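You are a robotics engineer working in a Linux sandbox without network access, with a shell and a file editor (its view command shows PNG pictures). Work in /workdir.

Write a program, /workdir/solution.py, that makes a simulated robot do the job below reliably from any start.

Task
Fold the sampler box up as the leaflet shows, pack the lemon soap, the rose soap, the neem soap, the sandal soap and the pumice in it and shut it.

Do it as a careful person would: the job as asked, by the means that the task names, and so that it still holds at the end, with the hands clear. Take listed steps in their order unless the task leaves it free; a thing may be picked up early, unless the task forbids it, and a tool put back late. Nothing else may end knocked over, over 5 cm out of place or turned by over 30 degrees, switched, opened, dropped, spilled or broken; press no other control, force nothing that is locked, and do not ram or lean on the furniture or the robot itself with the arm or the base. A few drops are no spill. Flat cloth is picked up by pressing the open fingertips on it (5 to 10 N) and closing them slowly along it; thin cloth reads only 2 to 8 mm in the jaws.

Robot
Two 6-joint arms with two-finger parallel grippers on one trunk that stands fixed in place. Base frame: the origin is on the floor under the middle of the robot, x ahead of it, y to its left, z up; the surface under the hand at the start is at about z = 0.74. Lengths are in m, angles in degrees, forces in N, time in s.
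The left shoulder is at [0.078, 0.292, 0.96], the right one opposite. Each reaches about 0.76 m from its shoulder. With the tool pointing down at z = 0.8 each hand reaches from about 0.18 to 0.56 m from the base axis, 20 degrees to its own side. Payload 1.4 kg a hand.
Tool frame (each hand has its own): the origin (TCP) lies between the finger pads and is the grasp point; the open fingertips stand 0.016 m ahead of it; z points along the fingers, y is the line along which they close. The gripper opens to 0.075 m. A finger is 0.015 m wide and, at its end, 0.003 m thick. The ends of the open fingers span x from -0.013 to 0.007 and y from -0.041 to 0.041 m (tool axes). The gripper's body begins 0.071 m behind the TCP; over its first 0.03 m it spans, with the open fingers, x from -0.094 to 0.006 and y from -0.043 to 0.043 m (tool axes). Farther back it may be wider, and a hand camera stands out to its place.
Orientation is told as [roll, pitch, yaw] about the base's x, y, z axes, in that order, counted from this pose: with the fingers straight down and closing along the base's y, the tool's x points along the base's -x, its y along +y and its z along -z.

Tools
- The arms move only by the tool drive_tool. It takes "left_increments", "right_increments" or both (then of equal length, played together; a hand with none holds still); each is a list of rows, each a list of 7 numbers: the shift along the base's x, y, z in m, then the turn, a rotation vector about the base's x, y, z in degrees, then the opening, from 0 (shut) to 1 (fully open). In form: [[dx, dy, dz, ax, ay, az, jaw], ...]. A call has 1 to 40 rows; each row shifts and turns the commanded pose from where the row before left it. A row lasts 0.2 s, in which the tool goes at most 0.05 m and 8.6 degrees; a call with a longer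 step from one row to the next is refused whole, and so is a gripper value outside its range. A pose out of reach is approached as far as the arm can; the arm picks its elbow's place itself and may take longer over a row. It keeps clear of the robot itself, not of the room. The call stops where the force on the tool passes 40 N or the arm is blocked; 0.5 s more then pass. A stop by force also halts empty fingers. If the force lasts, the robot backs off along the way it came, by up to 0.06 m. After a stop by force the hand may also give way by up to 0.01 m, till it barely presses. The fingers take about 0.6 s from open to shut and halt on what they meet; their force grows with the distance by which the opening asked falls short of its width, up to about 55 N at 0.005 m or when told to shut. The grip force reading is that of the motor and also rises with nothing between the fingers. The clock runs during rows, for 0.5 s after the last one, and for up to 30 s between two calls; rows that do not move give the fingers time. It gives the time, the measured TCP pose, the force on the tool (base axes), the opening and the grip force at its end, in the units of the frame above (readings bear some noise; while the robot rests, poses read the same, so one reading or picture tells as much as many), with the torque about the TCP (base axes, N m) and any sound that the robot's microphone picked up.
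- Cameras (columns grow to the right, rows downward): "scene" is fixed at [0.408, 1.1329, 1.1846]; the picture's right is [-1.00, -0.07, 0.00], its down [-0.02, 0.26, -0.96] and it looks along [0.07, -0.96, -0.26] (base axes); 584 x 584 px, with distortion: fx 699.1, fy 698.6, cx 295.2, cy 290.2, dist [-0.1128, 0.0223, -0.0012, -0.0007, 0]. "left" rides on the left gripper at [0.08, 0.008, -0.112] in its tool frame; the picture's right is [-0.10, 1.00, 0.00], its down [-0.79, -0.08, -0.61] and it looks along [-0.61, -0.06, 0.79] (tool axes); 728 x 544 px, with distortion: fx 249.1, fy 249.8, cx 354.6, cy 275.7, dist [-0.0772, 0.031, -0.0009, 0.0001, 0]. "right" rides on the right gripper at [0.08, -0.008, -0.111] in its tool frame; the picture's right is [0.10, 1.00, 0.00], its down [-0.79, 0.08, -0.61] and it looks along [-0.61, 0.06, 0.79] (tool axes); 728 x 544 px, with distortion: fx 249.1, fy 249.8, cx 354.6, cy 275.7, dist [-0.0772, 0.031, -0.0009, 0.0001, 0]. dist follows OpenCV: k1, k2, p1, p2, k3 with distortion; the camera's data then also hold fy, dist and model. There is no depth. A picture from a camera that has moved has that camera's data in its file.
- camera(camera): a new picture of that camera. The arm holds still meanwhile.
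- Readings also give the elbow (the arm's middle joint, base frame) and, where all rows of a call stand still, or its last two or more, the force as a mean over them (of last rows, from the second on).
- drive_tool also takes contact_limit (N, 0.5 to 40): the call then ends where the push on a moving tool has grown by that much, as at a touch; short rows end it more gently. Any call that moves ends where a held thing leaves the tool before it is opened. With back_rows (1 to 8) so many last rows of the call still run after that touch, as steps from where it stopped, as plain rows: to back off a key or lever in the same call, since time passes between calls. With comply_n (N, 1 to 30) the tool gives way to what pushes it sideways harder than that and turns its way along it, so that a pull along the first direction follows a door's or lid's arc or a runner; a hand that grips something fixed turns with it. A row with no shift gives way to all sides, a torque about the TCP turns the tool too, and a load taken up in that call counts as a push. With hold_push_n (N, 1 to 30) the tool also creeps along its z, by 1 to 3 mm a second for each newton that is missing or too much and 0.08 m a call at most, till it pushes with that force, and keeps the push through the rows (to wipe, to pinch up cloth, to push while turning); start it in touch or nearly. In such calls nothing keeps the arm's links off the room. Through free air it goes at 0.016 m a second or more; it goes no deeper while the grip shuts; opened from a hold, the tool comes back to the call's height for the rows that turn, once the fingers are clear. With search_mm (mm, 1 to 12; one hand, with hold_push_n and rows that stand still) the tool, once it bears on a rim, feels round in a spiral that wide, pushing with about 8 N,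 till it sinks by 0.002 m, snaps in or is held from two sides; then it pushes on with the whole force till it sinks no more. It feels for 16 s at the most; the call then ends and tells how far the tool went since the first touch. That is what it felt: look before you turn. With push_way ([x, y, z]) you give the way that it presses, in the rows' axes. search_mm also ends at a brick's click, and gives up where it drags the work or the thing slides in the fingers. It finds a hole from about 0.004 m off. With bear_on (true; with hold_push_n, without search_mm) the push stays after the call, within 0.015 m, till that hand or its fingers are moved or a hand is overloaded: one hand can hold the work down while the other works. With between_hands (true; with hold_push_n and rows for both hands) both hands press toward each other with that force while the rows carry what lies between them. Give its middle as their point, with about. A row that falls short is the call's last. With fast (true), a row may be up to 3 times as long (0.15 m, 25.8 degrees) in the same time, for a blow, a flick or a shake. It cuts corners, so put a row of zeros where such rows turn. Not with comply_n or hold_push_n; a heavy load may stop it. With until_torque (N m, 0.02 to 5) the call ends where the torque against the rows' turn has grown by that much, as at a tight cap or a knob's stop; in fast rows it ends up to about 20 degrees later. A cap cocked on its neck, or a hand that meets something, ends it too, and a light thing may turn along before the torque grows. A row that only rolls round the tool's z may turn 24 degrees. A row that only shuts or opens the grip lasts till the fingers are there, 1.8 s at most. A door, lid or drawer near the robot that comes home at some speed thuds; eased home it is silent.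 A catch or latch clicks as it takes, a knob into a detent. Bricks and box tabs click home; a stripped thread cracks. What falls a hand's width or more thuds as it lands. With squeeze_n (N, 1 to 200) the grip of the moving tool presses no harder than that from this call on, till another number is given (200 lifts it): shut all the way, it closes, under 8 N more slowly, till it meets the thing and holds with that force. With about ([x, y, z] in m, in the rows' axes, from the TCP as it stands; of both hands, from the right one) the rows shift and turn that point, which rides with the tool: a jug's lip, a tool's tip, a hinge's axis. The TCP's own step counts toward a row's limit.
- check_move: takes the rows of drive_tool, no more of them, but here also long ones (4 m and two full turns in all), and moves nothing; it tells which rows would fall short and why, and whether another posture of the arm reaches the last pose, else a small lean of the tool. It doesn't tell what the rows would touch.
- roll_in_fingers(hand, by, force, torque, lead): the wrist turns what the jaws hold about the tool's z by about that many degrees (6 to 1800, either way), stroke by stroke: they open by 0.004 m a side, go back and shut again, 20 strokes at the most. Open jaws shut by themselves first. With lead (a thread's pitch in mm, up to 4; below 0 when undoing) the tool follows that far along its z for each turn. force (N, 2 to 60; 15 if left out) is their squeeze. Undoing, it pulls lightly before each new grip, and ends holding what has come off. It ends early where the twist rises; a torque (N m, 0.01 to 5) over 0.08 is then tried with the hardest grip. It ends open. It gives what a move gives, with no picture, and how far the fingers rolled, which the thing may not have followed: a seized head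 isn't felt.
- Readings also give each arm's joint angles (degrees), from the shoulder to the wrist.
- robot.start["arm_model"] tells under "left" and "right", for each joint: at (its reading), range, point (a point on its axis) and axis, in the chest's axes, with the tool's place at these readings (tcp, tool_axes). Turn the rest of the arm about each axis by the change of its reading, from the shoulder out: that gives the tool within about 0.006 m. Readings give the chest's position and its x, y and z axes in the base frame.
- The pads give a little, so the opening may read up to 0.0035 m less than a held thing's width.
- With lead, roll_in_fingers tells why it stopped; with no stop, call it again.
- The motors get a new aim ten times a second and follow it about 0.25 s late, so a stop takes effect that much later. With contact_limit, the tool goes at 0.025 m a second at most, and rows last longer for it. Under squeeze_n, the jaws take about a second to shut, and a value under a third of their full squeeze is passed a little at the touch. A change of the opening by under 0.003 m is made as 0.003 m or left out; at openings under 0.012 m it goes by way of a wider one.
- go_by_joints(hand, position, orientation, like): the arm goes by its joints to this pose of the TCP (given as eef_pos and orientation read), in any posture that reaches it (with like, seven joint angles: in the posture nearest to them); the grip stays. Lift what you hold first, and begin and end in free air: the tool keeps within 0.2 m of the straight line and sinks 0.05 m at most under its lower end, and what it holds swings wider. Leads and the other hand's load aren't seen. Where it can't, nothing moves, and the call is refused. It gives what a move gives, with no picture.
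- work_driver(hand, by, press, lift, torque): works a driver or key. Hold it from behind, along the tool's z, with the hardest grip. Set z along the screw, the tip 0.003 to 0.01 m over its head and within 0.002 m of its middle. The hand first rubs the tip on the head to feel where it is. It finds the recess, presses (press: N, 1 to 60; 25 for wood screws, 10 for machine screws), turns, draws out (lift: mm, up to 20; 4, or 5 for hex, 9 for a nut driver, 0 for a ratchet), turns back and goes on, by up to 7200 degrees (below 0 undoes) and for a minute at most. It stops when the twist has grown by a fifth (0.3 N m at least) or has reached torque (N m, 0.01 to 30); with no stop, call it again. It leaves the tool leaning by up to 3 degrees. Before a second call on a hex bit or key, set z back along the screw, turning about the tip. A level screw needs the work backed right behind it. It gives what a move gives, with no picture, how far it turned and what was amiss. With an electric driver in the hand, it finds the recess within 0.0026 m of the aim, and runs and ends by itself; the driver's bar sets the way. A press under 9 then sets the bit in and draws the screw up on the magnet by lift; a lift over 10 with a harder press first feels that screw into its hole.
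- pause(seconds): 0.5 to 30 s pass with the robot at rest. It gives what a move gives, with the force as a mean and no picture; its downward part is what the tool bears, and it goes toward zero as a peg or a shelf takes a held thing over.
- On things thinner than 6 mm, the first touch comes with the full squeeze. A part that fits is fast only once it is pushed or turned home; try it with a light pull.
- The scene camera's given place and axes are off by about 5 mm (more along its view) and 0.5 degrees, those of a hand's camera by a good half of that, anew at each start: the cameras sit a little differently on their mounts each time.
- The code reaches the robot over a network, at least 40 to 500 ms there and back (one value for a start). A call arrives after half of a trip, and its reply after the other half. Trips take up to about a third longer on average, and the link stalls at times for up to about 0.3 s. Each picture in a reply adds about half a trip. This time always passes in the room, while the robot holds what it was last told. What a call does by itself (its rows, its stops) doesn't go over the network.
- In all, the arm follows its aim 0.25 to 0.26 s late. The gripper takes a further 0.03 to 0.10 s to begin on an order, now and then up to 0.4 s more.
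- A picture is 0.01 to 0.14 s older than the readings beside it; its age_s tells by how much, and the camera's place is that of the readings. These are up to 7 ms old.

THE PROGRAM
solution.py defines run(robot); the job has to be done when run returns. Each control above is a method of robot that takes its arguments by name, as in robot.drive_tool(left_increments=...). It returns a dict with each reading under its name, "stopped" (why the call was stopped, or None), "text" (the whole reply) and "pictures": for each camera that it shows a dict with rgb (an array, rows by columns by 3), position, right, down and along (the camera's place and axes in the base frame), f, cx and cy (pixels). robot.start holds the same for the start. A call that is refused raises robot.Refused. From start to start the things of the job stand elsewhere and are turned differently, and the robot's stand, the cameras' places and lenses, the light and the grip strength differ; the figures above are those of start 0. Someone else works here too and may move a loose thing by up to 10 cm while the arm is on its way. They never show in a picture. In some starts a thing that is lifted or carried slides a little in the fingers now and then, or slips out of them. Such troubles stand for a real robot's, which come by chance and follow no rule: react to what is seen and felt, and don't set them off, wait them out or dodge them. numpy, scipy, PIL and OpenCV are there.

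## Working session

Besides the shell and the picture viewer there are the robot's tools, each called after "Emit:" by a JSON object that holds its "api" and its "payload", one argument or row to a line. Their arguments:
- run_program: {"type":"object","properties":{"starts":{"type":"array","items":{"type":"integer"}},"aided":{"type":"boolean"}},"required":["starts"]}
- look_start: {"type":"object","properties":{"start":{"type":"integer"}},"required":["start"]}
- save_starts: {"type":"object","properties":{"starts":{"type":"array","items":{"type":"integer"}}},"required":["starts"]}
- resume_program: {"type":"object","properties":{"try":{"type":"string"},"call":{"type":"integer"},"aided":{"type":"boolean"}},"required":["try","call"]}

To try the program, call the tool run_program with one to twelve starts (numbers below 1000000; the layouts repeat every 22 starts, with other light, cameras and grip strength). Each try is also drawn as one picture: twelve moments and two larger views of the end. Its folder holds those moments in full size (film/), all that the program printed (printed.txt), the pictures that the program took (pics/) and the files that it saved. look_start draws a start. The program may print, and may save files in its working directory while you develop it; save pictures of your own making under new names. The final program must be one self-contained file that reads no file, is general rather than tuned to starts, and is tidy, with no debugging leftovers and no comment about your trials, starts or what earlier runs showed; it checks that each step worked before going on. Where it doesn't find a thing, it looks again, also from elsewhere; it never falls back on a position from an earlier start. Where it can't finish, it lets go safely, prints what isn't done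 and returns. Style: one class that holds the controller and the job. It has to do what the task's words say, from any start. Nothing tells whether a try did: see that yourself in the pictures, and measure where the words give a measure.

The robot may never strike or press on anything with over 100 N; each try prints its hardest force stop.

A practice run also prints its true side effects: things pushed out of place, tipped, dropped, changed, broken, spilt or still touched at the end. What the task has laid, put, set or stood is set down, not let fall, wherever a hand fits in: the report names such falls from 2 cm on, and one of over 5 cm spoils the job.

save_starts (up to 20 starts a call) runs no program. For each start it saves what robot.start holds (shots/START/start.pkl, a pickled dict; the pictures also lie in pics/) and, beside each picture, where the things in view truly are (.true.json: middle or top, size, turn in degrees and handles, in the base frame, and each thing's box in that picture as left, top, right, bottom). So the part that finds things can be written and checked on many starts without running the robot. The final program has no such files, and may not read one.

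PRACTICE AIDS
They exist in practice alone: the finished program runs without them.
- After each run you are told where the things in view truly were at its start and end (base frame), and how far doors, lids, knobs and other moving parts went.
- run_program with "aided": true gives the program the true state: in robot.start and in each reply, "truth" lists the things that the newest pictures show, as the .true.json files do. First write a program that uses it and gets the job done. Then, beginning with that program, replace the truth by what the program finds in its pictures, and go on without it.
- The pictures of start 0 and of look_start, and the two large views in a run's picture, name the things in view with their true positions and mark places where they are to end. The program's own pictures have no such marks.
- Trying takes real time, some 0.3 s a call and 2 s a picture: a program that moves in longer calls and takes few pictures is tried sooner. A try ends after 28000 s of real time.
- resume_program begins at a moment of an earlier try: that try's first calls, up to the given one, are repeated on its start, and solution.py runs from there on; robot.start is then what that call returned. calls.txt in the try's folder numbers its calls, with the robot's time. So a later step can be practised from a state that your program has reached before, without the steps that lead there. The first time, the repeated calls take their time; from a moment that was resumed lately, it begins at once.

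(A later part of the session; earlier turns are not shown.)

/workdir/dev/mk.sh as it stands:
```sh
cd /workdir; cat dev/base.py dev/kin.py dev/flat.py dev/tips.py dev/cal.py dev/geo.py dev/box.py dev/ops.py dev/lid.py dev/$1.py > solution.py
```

```bash
cd /workdir && ls -la . prog dev && wc -l prog/* && cat mk.sh
```

```text
.:
total 132
drwxr-xr-x 10 agent agent  4096 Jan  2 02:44 .
drwxr-xr-x 22 root  root   4096 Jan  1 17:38 ..
drwxr-xr-x  2 agent agent  4096 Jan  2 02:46 __pycache__
drwxr-xr-x  2 agent agent  4096 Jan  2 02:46 dev
-rw-r--r--  1 agent agent   390 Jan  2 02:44 mk.sh
drwxr-xr-x  2 agent agent  4096 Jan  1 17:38 pics
drwxr-xr-x  2 agent agent  4096 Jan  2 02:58 prog
drwxr-xr-x 81 agent agent  4096 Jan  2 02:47 runs
drwxr-xr-x 31 agent agent  4096 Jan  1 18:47 shots
-rw-r--r--  1 agent agent 74651 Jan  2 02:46 solution.py
drwxr-xr-x  3 agent agent  4096 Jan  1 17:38 start0
drwxr-xr-x  2 agent agent  4096 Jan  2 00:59 v

dev:
total 364
drwxr-xr-x  2 agent agent  4096 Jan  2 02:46 .
drwxr-xr-x 10 agent agent  4096 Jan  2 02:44 ..
-rw-r--r--  1 agent agent  5028 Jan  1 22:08 base.py
-rw-r--r--  1 agent agent  2041 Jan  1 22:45 box.py
-rw-r--r--  1 agent agent  6115 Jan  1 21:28 cal.py
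-rw-r--r--  1 agent agent  1053 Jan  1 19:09 calfit.py
-rw-r--r--  1 agent agent  2928 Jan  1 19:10 calmodel.py
-rw-r--r--  1 agent agent  5277 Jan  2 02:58 dry.py
-rw-r--r--  1 agent agent  1564 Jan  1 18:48 e1.py
-rw-r--r--  1 agent agent   418 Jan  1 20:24 e10.py
-rw-r--r--  1 agent agent  1075 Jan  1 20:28 e11.py
-rw-r--r--  1 agent agent   491 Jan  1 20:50 e12.py
-rw-r--r--  1 agent agent  1395 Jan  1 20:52 e13.py
-rw-r--r--  1 agent agent   542 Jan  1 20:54 e14.py
-rw-r--r--  1 agent agent   755 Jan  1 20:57 e15.py
-rw-r--r--  1 agent agent   719 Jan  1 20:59 e16.py
-rw-r--r--  1 agent agent    82 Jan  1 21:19 e17.py
-rw-r--r--  1 agent agent   715 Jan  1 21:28 e18.py
-rw-r--r--  1 agent agent   631 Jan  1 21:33 e19.py
-rw-r--r--  1 agent agent   674 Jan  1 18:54 e2.py
-rw-r--r--  1 agent agent   303 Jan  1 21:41 e20.py
-rw-r--r--  1 agent agent   548 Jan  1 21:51 e21.py
-rw-r--r--  1 agent agent   822 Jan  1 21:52 e22.py
-rw-r--r--  1 agent agent   226 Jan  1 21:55 e23.py
-rw-r--r--  1 agent agent   218 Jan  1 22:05 e24.py
-rw-r--r--  1 agent agent   339 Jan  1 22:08 e25.py
-rw-r--r--  1 agent agent  1197 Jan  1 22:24 e26.py
-rw-r--r--  1 agent agent   643 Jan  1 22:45 e27.py
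-rw-r--r--  1 agent agent  1173 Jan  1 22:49 e28.py
-rw-r--r--  1 agent agent   241 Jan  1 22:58 e29.py
-rw-r--r--  1 agent agent  1595 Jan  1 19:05 e3.py
-rw-r--r--  1 agent agent  1572 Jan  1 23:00 e30.py
-rw-r--r--  1 agent agent   212 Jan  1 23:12 e31.py
-rw-r--r--  1 agent agent   756 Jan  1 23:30 e32.py
-rw-r--r--  1 agent agent  1008 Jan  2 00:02 e33.py
-rw-r--r--  1 agent agent  1008 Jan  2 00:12 e34.py
-rw-r--r--  1 agent agent    82 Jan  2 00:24 e35.py
-rw-r--r--  1 agent agent   941 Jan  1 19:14 e4.py
-rw-r--r--  1 agent agent  1315 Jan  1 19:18 e5.py
-rw-r--r--  1 agent agent  1468 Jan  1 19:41 e6.py
-rw-r--r--  1 agent agent  1442 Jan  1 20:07 e7.py
-rw-r--r--  1 agent agent   551 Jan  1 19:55 e8.py
-rw-r--r--  1 agent agent  2082 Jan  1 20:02 e9.py
-rw-r--r--  1 agent agent   404 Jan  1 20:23 env.py
-rw-r--r--  1 agent agent  2863 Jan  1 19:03 flat.py
-rw-r--r--  1 agent agent   640 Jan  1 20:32 gaps.py
-rw-r--r--  1 agent agent  2390 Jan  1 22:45 geo.py
-rw-r--r--  1 agent agent  6369 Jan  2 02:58 harness.py
-rw-r--r--  1 agent agent  2549 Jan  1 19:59 kin.py
-rw-r--r--  1 agent agent 76656 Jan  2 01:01 layouts.pkl
-rw-r--r--  1 agent agent 18903 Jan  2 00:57 lid.py
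-rw-r--r--  1 agent agent   143 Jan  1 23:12 mk.sh
-rw-r--r--  1 agent agent  3119 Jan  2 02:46 off.py
-rw-r--r--  1 agent agent 19545 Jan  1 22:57 ops.py
-rw-r--r--  1 agent agent  1272 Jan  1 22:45 plan.py
-rw-r--r--  1 agent agent   782 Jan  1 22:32 sheet.py
-rw-r--r--  1 agent agent  1191 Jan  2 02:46 smoke.py
-rw-r--r--  1 agent agent  1047 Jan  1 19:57 stiff.py
-rw-r--r--  1 agent agent   290 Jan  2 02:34 sub.py
-rw-r--r--  1 agent agent  1142 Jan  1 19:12 tips.py
-rw-r--r--  1 agent agent    88 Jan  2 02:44 x1.py

prog:
total 108
drwxr-xr-x  2 agent agent  4096 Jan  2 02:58 .
drwxr-xr-x 10 agent agent  4096 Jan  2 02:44 ..
-rw-r--r--  1 agent agent 13183 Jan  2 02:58 a_geo.py
-rw-r--r--  1 agent agent 12190 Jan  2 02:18 b_see.py
-rw-r--r--  1 agent agent  7025 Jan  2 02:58 c_find.py
-rw-r--r--  1 agent agent 17981 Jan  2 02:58 d_ctl.py
-rw-r--r--  1 agent agent 15015 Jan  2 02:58 e_table.py
-rw-r--r--  1 agent agent  9777 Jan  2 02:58 f_tray.py
-rw-r--r--  1 agent agent 10431 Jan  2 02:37 g_lid.py
-rw-r--r--  1 agent agent  3791 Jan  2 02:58 h_job.py
  313 prog/a_geo.py
  232 prog/b_see.py
  139 prog/c_find.py
  364 prog/d_ctl.py
  268 prog/e_table.py
  190 prog/f_tray.py
  195 prog/g_lid.py
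   82 prog/h_job.py
 1783 total
#!/bin/sh
# mk.sh            -> final solution.py
# mk.sh FILE [run call] -> development build with dev/FILE.py as the experiment
cd /workdir; cat prog/[a-y]_*.py > solution.py
if [ -n "$1" ]; then cat dev/harness.py dev/$1.py >> solution.py
  if [ -n "$2" ]; then echo "RESUME = ('$2', $3)" >> solution.py; else echo "RESUME = None" >> solution.py; fi
fi
python3 -m py_compile solution.py
```

```bash
cd /workdir && cat prog/a_*.py prog/b_*.py
```

```text
"""Folds the sampler box as the leaflet shows, packs the four soaps and the pumice in it and shuts it.

Lengths are in mm, angles in degrees, forces in N; z counts from the table. A side s is +1 (left) or -1 (right),
for the hands as for the box. The box's axes start in the middle of its base: u toward the lid, v to the left.
"""
import math
from collections import namedtuple
from contextlib import suppress
from types import SimpleNamespace

import cv2
import numpy as np
from scipy.linalg import block_diag
from scipy.optimize import minimize, nnls
from scipy.spatial.transform import Rotation

TABLE = np.array([0, 0, 740.0])
SIDES = (1, -1)
HAND = {1: 'left', -1: 'right'}
EX, EY, EZ = np.eye(3)
DOWN = np.diag([-1.0, 1.0, -1.0])


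# ---------------------------------------------------------------- turns and solids

def cs(a):
    return math.cos(math.radians(a)), math.sin(math.radians(a))


def Rx(a):
    c, s = cs(a)
    return np.array([[1, 0, 0], [0, c, -s], [0, s, c]])


def Ry(a):
    c, s = cs(a)
    return np.array([[c, 0, s], [0, 1, 0], [-s, 0, c]])


def Rz(a):
    c, s = cs(a)
    return np.array([[c, -s, 0], [s, c, 0], [0, 0, 1]])


def turn(vector):
    return cv2.Rodrigues(np.radians(np.asarray(vector, float)))[0]


def turn_of(R):
    return Rotation.from_matrix(R).as_rotvec(degrees=True)


def wrap(a, period=360):
    return (a + period / 2) % period - period / 2


def unit(v):
    return v / (np.linalg.norm(v, axis=-1, keepdims=True) + 1e-12)


def vec(*a):
    return np.array(a, float)


def cuboid(xs, ys, zs):
    return np.array([[x, y, z] for x in xs for y in ys for z in zs], float)


def rod(a, b, radius):
    u = unit(np.cross(np.subtract(b, a), [0.3, 0.5, 0.81]))
    v = unit(np.cross(np.subtract(b, a), u))
    return np.array([end + radius * (cs(t)[0] * u + cs(t)[1] * v) for end in (a, b) for t in range(0, 360, 45)])


def gap(A, B):
    """Distance between the convex hulls of two sets of points."""
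    middle = A.mean(0)
    M = np.zeros((5, len(A) + len(B)))
    M[:3] = np.vstack([A - middle, middle - B]).T
    M[3, :len(A)] = M[4, len(A):] = 1e5
    return np.linalg.norm(M[:3] @ nnls(M, vec(0, 0, 0, 1e5, 1e5), maxiter=2000)[0])


def clearance(solids, others, enough):
    """Least distance between two lists of convex solids, or 'enough' where it is more."""
    if not solids or not others:
        return enough
    (lo, hi), (lo2, hi2) = [[np.array([f(p, 0) for p in ps]) for f in (np.min, np.max)] for ps in (solids, others)]
    apart = np.linalg.norm(np.maximum(0, np.maximum(lo[:, None] - hi2, lo2 - hi[:, None])), axis=2)
    for k in np.argsort(apart, axis=None):
        i, j = divmod(k, len(others))
        if apart[i, j] >= enough or enough < 0.5:
            break
        enough = min(enough, gap(solids[i], others[j]))
    return enough


# ---------------------------------------------------------------- the arms

JOINT_LOW, JOINT_HIGH = vec(-148, -88, 2, -88, 2, -118), vec(173, 118, 175, 88, 178, 118)
JOINT_STIFFNESS = vec(320, 380, 300, 20, 15, 10) * 1000
FLANGE_TO_TCP = vec(44, 0, 166.3)
TIP = vec(0, 0, 16)
PAD = vec(-2, 0, 16)
FINGER = [(16, -8, 4, 2.5), (-8, -28, 5, 6.5), (-28, -46, 6, 15), (-40, -58, 6, 20), (-56, -94, 6, 24)]
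GRIPPER = [cuboid((-96, 8), (-43, 43), (-62, -92)), rod((-44, 0, -92), (-44, 0, -195), 31),
           cuboid((-15, 75), (-10, 10), (-112, -124)), cuboid((72, 102), (-18, 18), (-103, -133))]
WRIST_MOTOR = rod((-100, 0, 0), (30, 0, 0), 32)
WRIST_LINK = cuboid((-35, 35), (-35, 35), (-30, 60))
FOREARM = cuboid((-88, -32), (-30, 30), (30, 245))
BEAM = cuboid((-200, 155), (-500, 500), (32, 113))


def chain(s, q):
    """The place and the axes of each of an arm's six joints."""
    base, R1 = vec(60, 300 * s, 220), Rz(-s * q[0])
    shoulder, R2 = base + 20 * R1[:, 0], R1 @ Ry(q[1])
    elbow, R3 = shoulder + 264 * R2[:, 2], R2 @ Ry(q[2])
    wrist, R4 = elbow + R3 @ vec(-60, 0, 245), R3 @ Ry(q[3])
    flange, R5 = wrist + 74 * R4[:, 2], R4 @ Rx(s * (90 - q[4]))
    return np.array([base, shoulder, elbow, wrist, flange, flange]), [R1, R2, R3, R4, R5, R5 @ Rz(-s * q[5])]


def forward(s, q):
    places, axes = chain(s, q)
    return places[5] + axes[5] @ FLANGE_TO_TCP, axes[5]


def inverse(s, p, R):
    """The joint angles for a pose, and how many degrees they keep from their limits (below 0: out of reach)."""
    w = p - R @ FLANGE_TO_TCP - vec(60, 300 * s, 220)
    heading = math.degrees(math.atan2(w[1], w[0]))
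    M = Rz(-heading) @ R
    sway = -math.degrees(math.asin(max(-1, min(1, M[1, 2]))))
    pitch = math.degrees(math.atan2(M[0, 2], M[2, 2])) % 360
    N = (Ry(pitch) @ Rx(sway)).T @ M
    roll = math.degrees(math.atan2(N[1, 0], N[0, 0]))
    out, up = math.hypot(w[0], w[1]) - 20 - 74 * cs(pitch)[1], w[2] - 74 * cs(pitch)[0]
    upper, lower = 264, math.hypot(60, 245)
    k = (out * out + up * up - upper * upper - lower * lower) / (2 * upper * lower)
    bend = math.acos(max(-1, min(1, k)))
    q2 = math.degrees(math.atan2(out, up) - math.atan2(lower * math.sin(bend), upper + lower * math.cos(bend)))
    q3 = math.degrees(bend + math.atan2(60, 245))
    q = vec(-s * heading, q2, q3, pitch - q2 - q3, 90 - s * sway, -s * roll)
    stretch = math.degrees(bend) - 15 if k < 1 else -15 - 300 * (k - 1)
    return q, min((q - JOINT_LOW).min(), (JOINT_HIGH - q).min(), stretch)


def jacobian(s, q, point):
    """The shift of a point of the tool, per radian of each joint, and each joint's axis."""
    places, (R1, _, _, R4, _, R6) = chain(s, q)
    axes = np.array([-s * EZ, R1[:, 1], R1[:, 1], R1[:, 1], -s * R4[:, 0], -s * R6[:, 2]])
    return np.cross(axes, places[5] + R6 @ (FLANGE_TO_TCP + point) - places), axes


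def error_modes(s, q):
    """How the tool's true pose may differ from its reading: joint offsets, the arm's and the tool's mounting."""
    p, R = forward(s, q)
    shifts, axes = jacobian(s, q, np.zeros(3))
    joints = np.c_[np.radians(shifts), axes] * vec(1.5, 1.5, 1.5, 4, 4, 4)[:, None]
    lean = np.c_[np.radians(np.cross([EX, EY], p - vec(60, 300 * s, 180))), [EX, EY]] * 0.7
    return np.vstack([joints, lean, 8 * np.eye(3, 6), block_diag(R.T, 0.4 * R.T)]).T


def finger_solids(jaw):
    solids = []
    for s in SIDES:
        for pair in zip(FINGER, FINGER[1:]):
            solids.append(np.array([[x, s * (jaw / 2 + y), z] for z, a, b, t in pair for x in (a, b) for y in (0, t)]))
        solids.append(cuboid((-94, 6), (s * jaw / 2, s * (jaw / 2 + 24)), (-56, -72)))
    return solids


def finger_points(jaw, sides=SIDES, length=72):
    """Points along the edges of the fingers, from their tips."""
    zs = np.arange(16, 16 - length - 1, -2.0)
    table = np.array(FINGER[::-1])
    a, b, t = [np.interp(zs, table[:, 0], column) for column in table.T[1:]]
    return np.vstack([np.c_[x, s * (jaw / 2 + y), zs - 16] for s in sides for x in (a, b) for y in (0 * t, t)])


def foremost(points, direction):
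    """The point that leads in a direction, evened out where several do."""
    along = points @ direction
    weight = np.exp((along - along.max()) / 0.8)
    return weight @ points / weight.sum()


def arm_solids(s, q, p, R, jaw):
    """The gripper at pose p, R and the links of its arm."""
    places, axes = chain(s, q)
    links = [places[4] + WRIST_MOTOR @ axes[3].T, places[3] + WRIST_LINK @ axes[3].T, places[2] + FOREARM @ axes[2].T]
    return [p + part @ R.T for part in finger_solids(jaw) + GRIPPER] + links


def upright(lean=0, pitch=0, yaw=0):
    """Fingers down, closing along v; the hand leans to the left by lean and toward the lid by pitch."""
    return Ry(pitch) @ Rx(-lean) @ Rz(yaw) @ DOWN


def sideways(s, lean, pitch=0):
    """Fingers down, closing along u, camera outward; the hand leans out to its own side."""
    return upright(s * lean, pitch, -90 * s)


# ---------------------------------------------------------------- the box

def mirrored(half):
    return half + [(u, -v) for u, v in half[::-1]]


def cut_blank():
    """Each panel: its parent, a point of its crease, the way from there into the panel, its flat outline."""
    panels = {
        'base': (None, (0, 0), (0, 0), mirrored([(-64.5, 81.5), (64.5, 81.5)])),
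        'front': ('base', (-64.5, 0), (-1, 0), mirrored([(-113.6, 83), (-64.5, 83)])),
        'top': ('front', (-113.6, 0), (-1, 0), mirrored([(-120.2, 79.3), (-113.6, 79.3)])),
        'inner': ('top', (-120.2, 0), (-1, 0),
                  mirrored([(-166, 28), (-169, 29), (-169, 62), (-166, 63), (-166, 76.5), (-120.2, 79.3)])),
        'back': ('base', (64.5, 0), (1, 0), mirrored([(64.5, 82), (113.7, 82)])),
        'lid': ('back', (113.7, 0), (1, 0), mirrored([(113.7, 77), (232.9, 77)])),
        'flap': ('lid', (232.9, 0), (1, 0), mirrored([(232.9, 71.5), (273, 60)]))}
    side = [(-61, 81.5), (-61, 130.5), (61, 130.5), (61, 81.5)]
    ears = {-1: [(-119.5, 85.5), (-119.5, 119), (-100, 129), (-61, 129), (-61, 85.5)],
            1: [(61, 85.5), (61, 128), (97.5, 128), (117, 118), (117, 85.5)]}
    wing = [(119, 77), (122, 87), (129, 96), (139, 104), (151, 111), (164, 117.3), (210, 117.3), (225, 77)]
    for s in SIDES:
        panels['side', s] = ('base', (0, s * 81.5), (0, s), [(u, s * v) for u, v in side[::s]])
        for end, ear in ears.items():
            panels['ear', s, end] = (('side', s), (end * 61, 0), (end, 0), [(u, s * v) for u, v in ear[::s]])
        panels['wing', s] = ('lid', (0, s * 77), (0, s), [(u, s * v) for u, v in wing[::s]])
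    keys = list(panels)
    return keys, [SimpleNamespace(parent=keys.index(parent or 'base'), crease=vec(*at, 1.5),
                                  axis=vec(way[1], -way[0], 0), outline=np.array(outline, float))
                  for parent, at, way, outline in panels.values()]


def carried_by():
    """Tells for panel i and crease k whether folding k moves i."""
    moves = np.eye(len(PANELS), dtype=bool)
    for i, panel in enumerate(PANELS):
        moves[i] |= moves[panel.parent]
    return moves


def edge_samples():
    """Points along the panels' edges, halfway through the card; cut tells a cut edge from a crease."""
    rows = []
    for i, panel in enumerate(PANELS):
        creases = [p for k, p in enumerate(PANELS) if k and (k == i or p.parent == i)]
        for a, b in zip(panel.outline, np.roll(panel.outline, -1, 0)):
            length, along = np.linalg.norm(b - a), unit(b - a)
            cut = not any(abs(np.cross(p.axis, vec(*a, 1.5) - p.crease)[2]) + abs(np.cross(p.axis, vec(*along, 0))[2])
                          < 0.01 for p in creases)
            if length > 8:
                for d in np.linspace(2.5, length - 2.5, int(length / 5) + 1):
                    rows.append([i, cut, length, *(a + d * along), 1.5, *along, 0, -along[1], along[0], 0])
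    rows = np.array(rows)
    return SimpleNamespace(panel=rows[:, 0].astype(int), cut=rows[:, 1] > 0, length=rows[:, 2],
                           point=rows[:, 3:6], along=rows[:, 6:9], out=rows[:, 9:12])


def bounding_planes():
    """Each panel as twelve planes: a point p lies inside where normal . p <= offset for all of them."""
    planes = []
    for panel in PANELS:
        hull = cv2.convexHull(panel.outline.astype(np.float32))[:, 0].astype(float)
        along = unit(np.roll(hull, -1, 0) - hull)
        rows = [[t[1], -t[0], 0, t[1] * p[0] - t[0] * p[1]] for p, t in zip(hull, along)] + [[0, 0, 1, 3]]
        planes.append(rows + [[0, 0, -1, 0]] * (12 - len(rows)))
    planes = np.array(planes)
    return planes[..., :3], planes[..., 3]


FOLDS, PANELS = cut_blank()
CARRIED = carried_by()
EDGES = edge_samples()
NORMALS, OFFSETS = bounding_planes()
SLABS = [np.array([[u, v, z] for u, v in panel.outline for z in (0, 3)]) for panel in PANELS]


def panel_frames(state):
    """Axes and origins that take each flat panel to its place. state: x, y, z, roll, pitch, heading, the folds."""
    axes, origins = [Rz(state[5]) @ Ry(state[4]) @ Rx(state[3])], [state[:3]]
    for panel, angle in zip(PANELS[1:], state[6:]):
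        R = axes[panel.parent] @ turn(panel.axis * angle)
        origins.append(origins[panel.parent] + (axes[panel.parent] - R) @ panel.crease)
        axes.append(R)
    return np.array(axes), np.array(origins)


def box_solids(state):
    return [origin + slab @ R.T for slab, R, origin in zip(SLABS, *panel_frames(state))]


def first_hit(frames, eye, points):
    """How far toward each point (1: at the point) a ray from the eye first meets the card; inf where it doesn't."""
    axes, origins = frames
    normals = NORMALS @ axes.transpose(0, 2, 1)
    room = (OFFSETS - (normals @ (eye - origins)[:, :, None])[..., 0]).astype(np.float32)
    rate = normals.astype(np.float32) @ (points - eye).T.astype(np.float32) + np.float32(1e-9)
    t = room[:, :, None] / rate
    enter, leave = np.where(rate < 0, t, 0).max(1), np.where(rate > 0, t, np.inf).min(1)
    return np.where(enter < leave, enter, np.inf).min(0)


def lid_frame(back, lid, tipped=0):
    """The lid's crease and axes in the box's axes, with the tray tipped over its front edge."""
    edge = vec(-66, 0, 1.5)
    crease = vec(64.5, 0, 1.5) + 49.2 * Ry(-back)[:, 0]
    return edge + Ry(-tipped) @ (crease - edge), Ry(-tipped - back - lid)


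# ---------------------------------------------------------------- pictures

def make_view(picture):
    """A picture with its camera, white-balanced, and maps of card colour and of thin dark lines."""
    rgb = cv2.GaussianBlur(np.asarray(picture['rgb'], np.float32), (0, 0), 0.6)
    some = rgb[::4, ::4].reshape(-1, 3)
    some = some[(some.mean(1) > 35) & (some.max(1) < 245)]
    some /= some.mean(1, keepdims=True)
    tint = some[:, 0] - some[:, 2]
    rgb /= np.median(some[np.abs(tint - np.sort(tint)[len(tint) // 4]) < 0.12], 0)
    red, green, blue = cv2.split(rgb)
    total = red + green + blue + 20
    warm, leafy = (red - blue) / total, (green - (red + blue) / 2) / total
    card = np.clip(warm / 0.125, 0, 1) * np.clip((0.33 - warm) / 0.05, 0, 1)
    card *= np.clip((0.06 - np.abs(leafy - 0.008)) / 0.025, 0, 1)
    light = np.log(total)
    dark = cv2.morphologyEx(light, cv2.MORPH_BLACKHAT, np.ones((9, 9))) * (cv2.blur(card, (7, 7)) > 0.6)
    return SimpleNamespace(
        eye=np.array(picture['position']) * 1000 - TABLE,
        axes=np.array([picture['right'], picture['down'], picture['along']], float).T,
        focal=vec(picture['f'], picture.get('fy', picture['f'])), centre=vec(picture['cx'], picture['cy']),
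        lens=np.array(picture.get('dist', np.zeros(5)), float), grey=total / 3, warm=warm, leafy=leafy,
        card=card, dark=dark, screen=np.full(total.shape, np.inf, np.float32))


def moved(view, shift, pivot):
    """The view with its camera shifted and turned about a pivot."""
    R = turn(shift[3:])
    return SimpleNamespace(**{**vars(view), 'eye': pivot + shift[:3] + R @ (view.eye - pivot), 'axes': R @ view.axes})


def project(view, points):
    seen = (points - view.eye) @ view.axes
    x, y = (seen[:, :2] / np.maximum(seen[:, 2:], 5)).T
    k1, k2, p1, p2, k3 = view.lens
    r2 = np.minimum(x * x + y * y, 6)
    radial = 1 + r2 * (k1 + r2 * (k2 + r2 * k3))
    bent = np.c_[x * radial + 2 * p1 * x * y + p2 * (r2 + 2 * x * x), y * radial + 2 * p2 * x * y + p1 * (r2 + 2 * y * y)]
    return np.clip(bent * view.focal + view.centre, -9999, 9999), seen[:, 2]


def rays(view, pixels):
    flat = ((np.array(pixels, float) - view.centre) / view.focal).reshape(-1, 1, 2)
    flat = cv2.undistortPointsIter(flat, np.eye(3), view.lens, None, None, (3, 30, 1e-9))[:, 0]
    return np.c_[flat, np.ones(len(flat))] @ view.axes.T


def on_plane(view, pixels, z):
    d = rays(view, pixels)
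    return view.eye + d * ((z - view.eye[2]) / np.minimum(d[:, 2:], -1e-3))


def sample(image, pixels, outside=0.0):
    pixels = np.asarray(pixels, np.float32)
    flat = pixels.reshape(len(pixels), -1, 2)
    return cv2.remap(image, flat, None, cv2.INTER_LINEAR, borderValue=outside).reshape(pixels.shape[:-1])


def screen_off(view, solids, margin):
    """Notes from what depth on the solids hide the picture."""
    for solid in solids:
        pixels, depth = project(view, solid)
        if depth.max() > 20:
            near = max(depth.min(), 20)
            patch = np.zeros(view.screen.shape, np.uint8)
            hull = cv2.convexHull(pixels.astype(np.int32))
            cv2.fillConvexPoly(patch, hull, 1)
            cv2.polylines(patch, [hull], True, 1, int(2 * min(margin * view.focal[0] / max(depth.mean(), 20), 30)) + 3)
            np.minimum(view.screen, near, out=view.screen, where=patch > 0)


def in_sight(view, pixels, depth):
    height, width = view.screen.shape
    x, y = np.moveaxis(np.round(pixels).astype(int), -1, 0)
    inside = (x > 3) & (y > 3) & (x < width - 4) & (y < height - 4) & (depth > 30)
    return inside & (view.screen[np.clip(y, 0, height - 1), np.clip(x, 0, width - 1)] > depth + 3)


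def seen_edges(view, state, picked):
    """Those of the picked edge samples that show: on the box's outline, or as a cut edge in front of more card."""
    frames = panel_frames(state)
    index = np.flatnonzero(picked)
    R = frames[0][EDGES.panel[index]]
    point, along, out = [np.einsum('nij,nj->ni', R, a[index]) for a in (EDGES.point, EDGES.along, EDGES.out)]
    point += frames[1][EDGES.panel[index]]
    ray = unit(point - view.eye)
    across = unit(np.cross(ray, along))
    across *= np.sign((across * out).sum(1, keepdims=True) + 1e-9)
    pixel, depth = project(view, point)
    tangent, step = project(view, point + along)[0] - pixel, project(view, point + across)[0] - pixel
    normal = unit(step - unit(tangent) * (step * unit(tangent)).sum(1, keepdims=True))
    scale = np.maximum((step * normal).sum(1), 1e-3)
    rim = 1.5 * np.where(EDGES.cut[index], np.abs((across * R[:, :, 2]).sum(1)), 1)
    probes = [point + across * (rim + off / scale)[:, None] for off in (1.2, 4)] + [point + 0.3 * out]
    near, far, own = first_hit(frames, view.eye, np.vstack(probes)).reshape(3, -1)
    outline = np.isinf(near) & np.isinf(far)
    facing = EDGES.cut[index] & ((out * ray).sum(1) * scale < -0.5) & (own > 1 - 2 / np.maximum(depth, 5))
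    pixel += normal * (rim * scale * outline)[:, None]
    keep = (outline | facing) & in_sight(view, pixel, depth)
    found = dict(index=index, point=point, across=across, pixel=pixel, tangent=tangent, normal=normal, scale=scale,
                 outline=outline, worth=np.minimum(1, np.linalg.norm(tangent, axis=1) * 1.5))
    return SimpleNamespace(frames=frames, **{name: a[keep] for name, a in found.items()})


def edge_response(view, edges, reach):
    """How much the picture looks like each edge, pixel by pixel across it."""
    offsets = np.arange(-reach - 2, reach + 3)
    line = edges.pixel[:, None] + offsets[:, None] * edges.normal[:, None]
    card = np.mean([sample(view.card, line + k * edges.tangent[:, None], np.nan) for k in (-1, 1)], 0)
    dark = np.mean([sample(view.dark, line + k * edges.tangent[:, None]) for k in (-4, -2, 0, 2, 4)], 0)
    step = np.nan_to_num(card[:, :-4] + card[:, 1:-3] - card[:, 3:-1] - card[:, 4:]) / 1.6
    ridge = (dark[:, 1:-3] + 2 * dark[:, 2:-2] + dark[:, 3:-1]) / 4
    return np.where(edges.outline[:, None], step, np.tanh(ridge / 0.4))


def edge_score(view, state, picked):
    edges = seen_edges(view, state, picked)
    if not len(edges.index):
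        return 0.0
    return edges.worth @ (np.clip(edge_response(view, edges, 1).max(1), 0, 0.8) - 0.33)


def edge_gradients(edges, state, pivot):
    """How each edge moves across the picture with the box's pose, its folds and the camera's pose."""
    axes, origins = edges.frames
    moment = np.cross(edges.point, edges.across)

    def turning(about, through):
        return np.radians(moment @ about.T + edges.across @ np.cross(through, about).T)

    creases = origins + np.einsum('nij,nj->ni', axes, [p.crease for p in PANELS])
    hinges = np.einsum('nij,nj->ni', axes, [p.axis for p in PANELS])
    folds = turning(hinges, creases) * CARRIED[EDGES.panel[edges.index]]
    return np.c_[edges.across, turning(Rz(state[5]).T, state[:3]), folds[:, 1:],
                 -edges.across, -turning(np.eye(3), pivot)]


def settle(view, pivot, guess, prior, spread, picked, ranges):
    """Fits box and camera to the picked edges. Gives the fit, its information and how many edges matched."""
    stiffness = np.linalg.inv(spread)
    information, hits, shown = stiffness, np.zeros(len(PANELS)), np.zeros(len(PANELS))
    for reach in ranges:
        aimed = moved(view, guess[20:], pivot)
        edges = seen_edges(aimed, guess, picked)
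        if len(edges.index) < 5:
            break
        response = edge_response(aimed, edges, reach + 1)
        offsets, rows = np.arange(-reach, reach + 1), np.arange(len(response))
        best = (response[:, 1:-1] * np.exp(-0.3 * (offsets / reach) ** 2)).argmax(1)
        before, peak, after = [response[rows, best + k] for k in range(3)]
        shift = offsets[best] + np.clip((after - before) / np.maximum(4 * peak - 2 * before - 2 * after, 1e-3), -1, 1)
        found = (peak > 0.35) & in_sight(aimed, edges.pixel + shift[:, None] * edges.normal,
                                         project(aimed, edges.point)[1])
        J = edge_gradients(edges, guess, pivot)
        noise = np.hypot(np.where(edges.outline, 0.5, 1.0) / edges.scale, 0.3)
        weight = found * edges.worth / (noise ** 2 * np.maximum(1, EDGES.length[edges.index] / 15))
        change = np.zeros(26)
        for loose in (1, 0.6, 0.35, 0.25):
            miss = shift - J @ change * edges.scale
            trust = weight / (1 + (miss / max(1.2, reach * loose)) ** 2) ** 2
            information = stiffness + J.T @ (J * trust[:, None])
            change = np.linalg.solve(information, J.T @ (trust * shift / edges.scale) + stiffness @ (prior - guess))
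        guess = guess + change
        owner = EDGES.panel[edges.index]
        hits = np.bincount(owner, edges.worth * (found & (np.abs(miss) < 1.5)), len(PANELS))
        shown = np.bincount(owner, edges.worth * (edges.outline | found), len(PANELS))
    return guess, information, hits, shown


def track(view, pivot, prior, spread):
    """Finds the box near where it is expected. prior: the box's state and the camera's shift."""
    sigma = np.r_[0, np.sqrt(np.diag(spread))[6:20]]
    doubtful = sigma > 4.01
    known = ~CARRIED[:, doubtful].any(1)[EDGES.panel]
    edges = seen_edges(moved(view, prior[20:], pivot), prior, known)
    reach = 4
    if len(edges.index):
        J = edge_gradients(edges, prior, pivot) * edges.scale[:, None]
        reach = int(np.clip(2.5 * np.sqrt(np.median(((J @ spread) * J).sum(1))) + 3, 5, 36))
    ranges = [r for r in (36, 26, 18, 12, 8, 5) if r < reach]
    guess = settle(view, pivot, prior, prior, spread, known, [reach] + ranges + [3])[0]
    aimed = moved(view, guess[20:], pivot)
    for k in np.flatnonzero(doubtful):
        if doubtful[:k][CARRIED[k, :k]].any():
            continue
        doubtful[k] = False
        picked = (CARRIED[:, k] & ~CARRIED[:, doubtful].any(1))[EDGES.panel]
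        angles = prior[5 + k] + np.arange(-3 * sigma[k], 3 * sigma[k], 2.0)
        angles = angles[(angles > -45) & (angles < 175)]
        scores = np.array([edge_score(aimed, np.r_[guess[:5 + k], a, guess[6 + k:]], picked) for a in angles])
        scores -= 0.25 * ((angles - prior[5 + k]) / sigma[k]) ** 2
        best = angles[scores.argmax()]
        if scores.max() > 1.5 + max(scores[np.abs(angles - best) > 13].max(initial=0), 0):
            guess[5 + k] = best
        else:
            doubtful[k] = True
    return settle(view, pivot, guess, prior, spread, ~CARRIED[:, doubtful].any(1)[EDGES.panel], (4, 3, 2))


def table_grid(step):
    xs, ys = np.arange(0, 900, step), np.arange(-600, 600, step)
    return np.stack(np.broadcast_arrays(xs[:, None], ys, 0), 2).astype(float)


def from_above(view, image, grid):
    """A map of the picture laid on the table, and where it can be seen."""
    pixels, depth = project(view, grid.reshape(-1, 3))
    pixels, depth = pixels.reshape(*grid.shape[:2], 2), depth.reshape(grid.shape[:2])
    return sample(image, pixels), in_sight(view, pixels, depth)


def search_box(view, state, headings, step=4):
    """Looks for the box's outline all over the table. Gives the state that fits best, and how well."""
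    grid = table_grid(step)
    card, seen = from_above(view, view.card, grid)
    card = np.pad((2 * card - 1) * seen, 50).astype(np.float32)
    best = (0, state)
    for heading in headings:
        turned = np.r_[state[:2], 0, 0, 0, heading, state[6:20]]
        shape = np.zeros((160, 160), np.uint8)
        for solid in box_solids(turned):
            drop = np.minimum(view.eye[2] / np.maximum(view.eye[2] - solid[:, 2:], 1), 4)
            shadow = view.eye[:2] + (solid - view.eye)[:, :2] * drop - state[:2]
            cv2.fillConvexPoly(shape, cv2.convexHull(np.round(shadow[:, ::-1] / step + 80).astype(np.int32)), 1)
        pattern = 2 * shape.astype(np.float32) - cv2.dilate(shape, np.ones((15, 15)))
        pattern *= 1 - 0.7 * cv2.erode(shape, np.ones((13, 13)))
        _, score, _, (j, i) = cv2.minMaxLoc(cv2.matchTemplate(card, pattern, cv2.TM_CCORR) / np.abs(pattern).sum())
        if score > best[0]:
            best = (score, np.r_[grid[0, 0, :2] + vec(i + 30, j + 30) * step, turned[2:]])
    return best[1], best[0]
```

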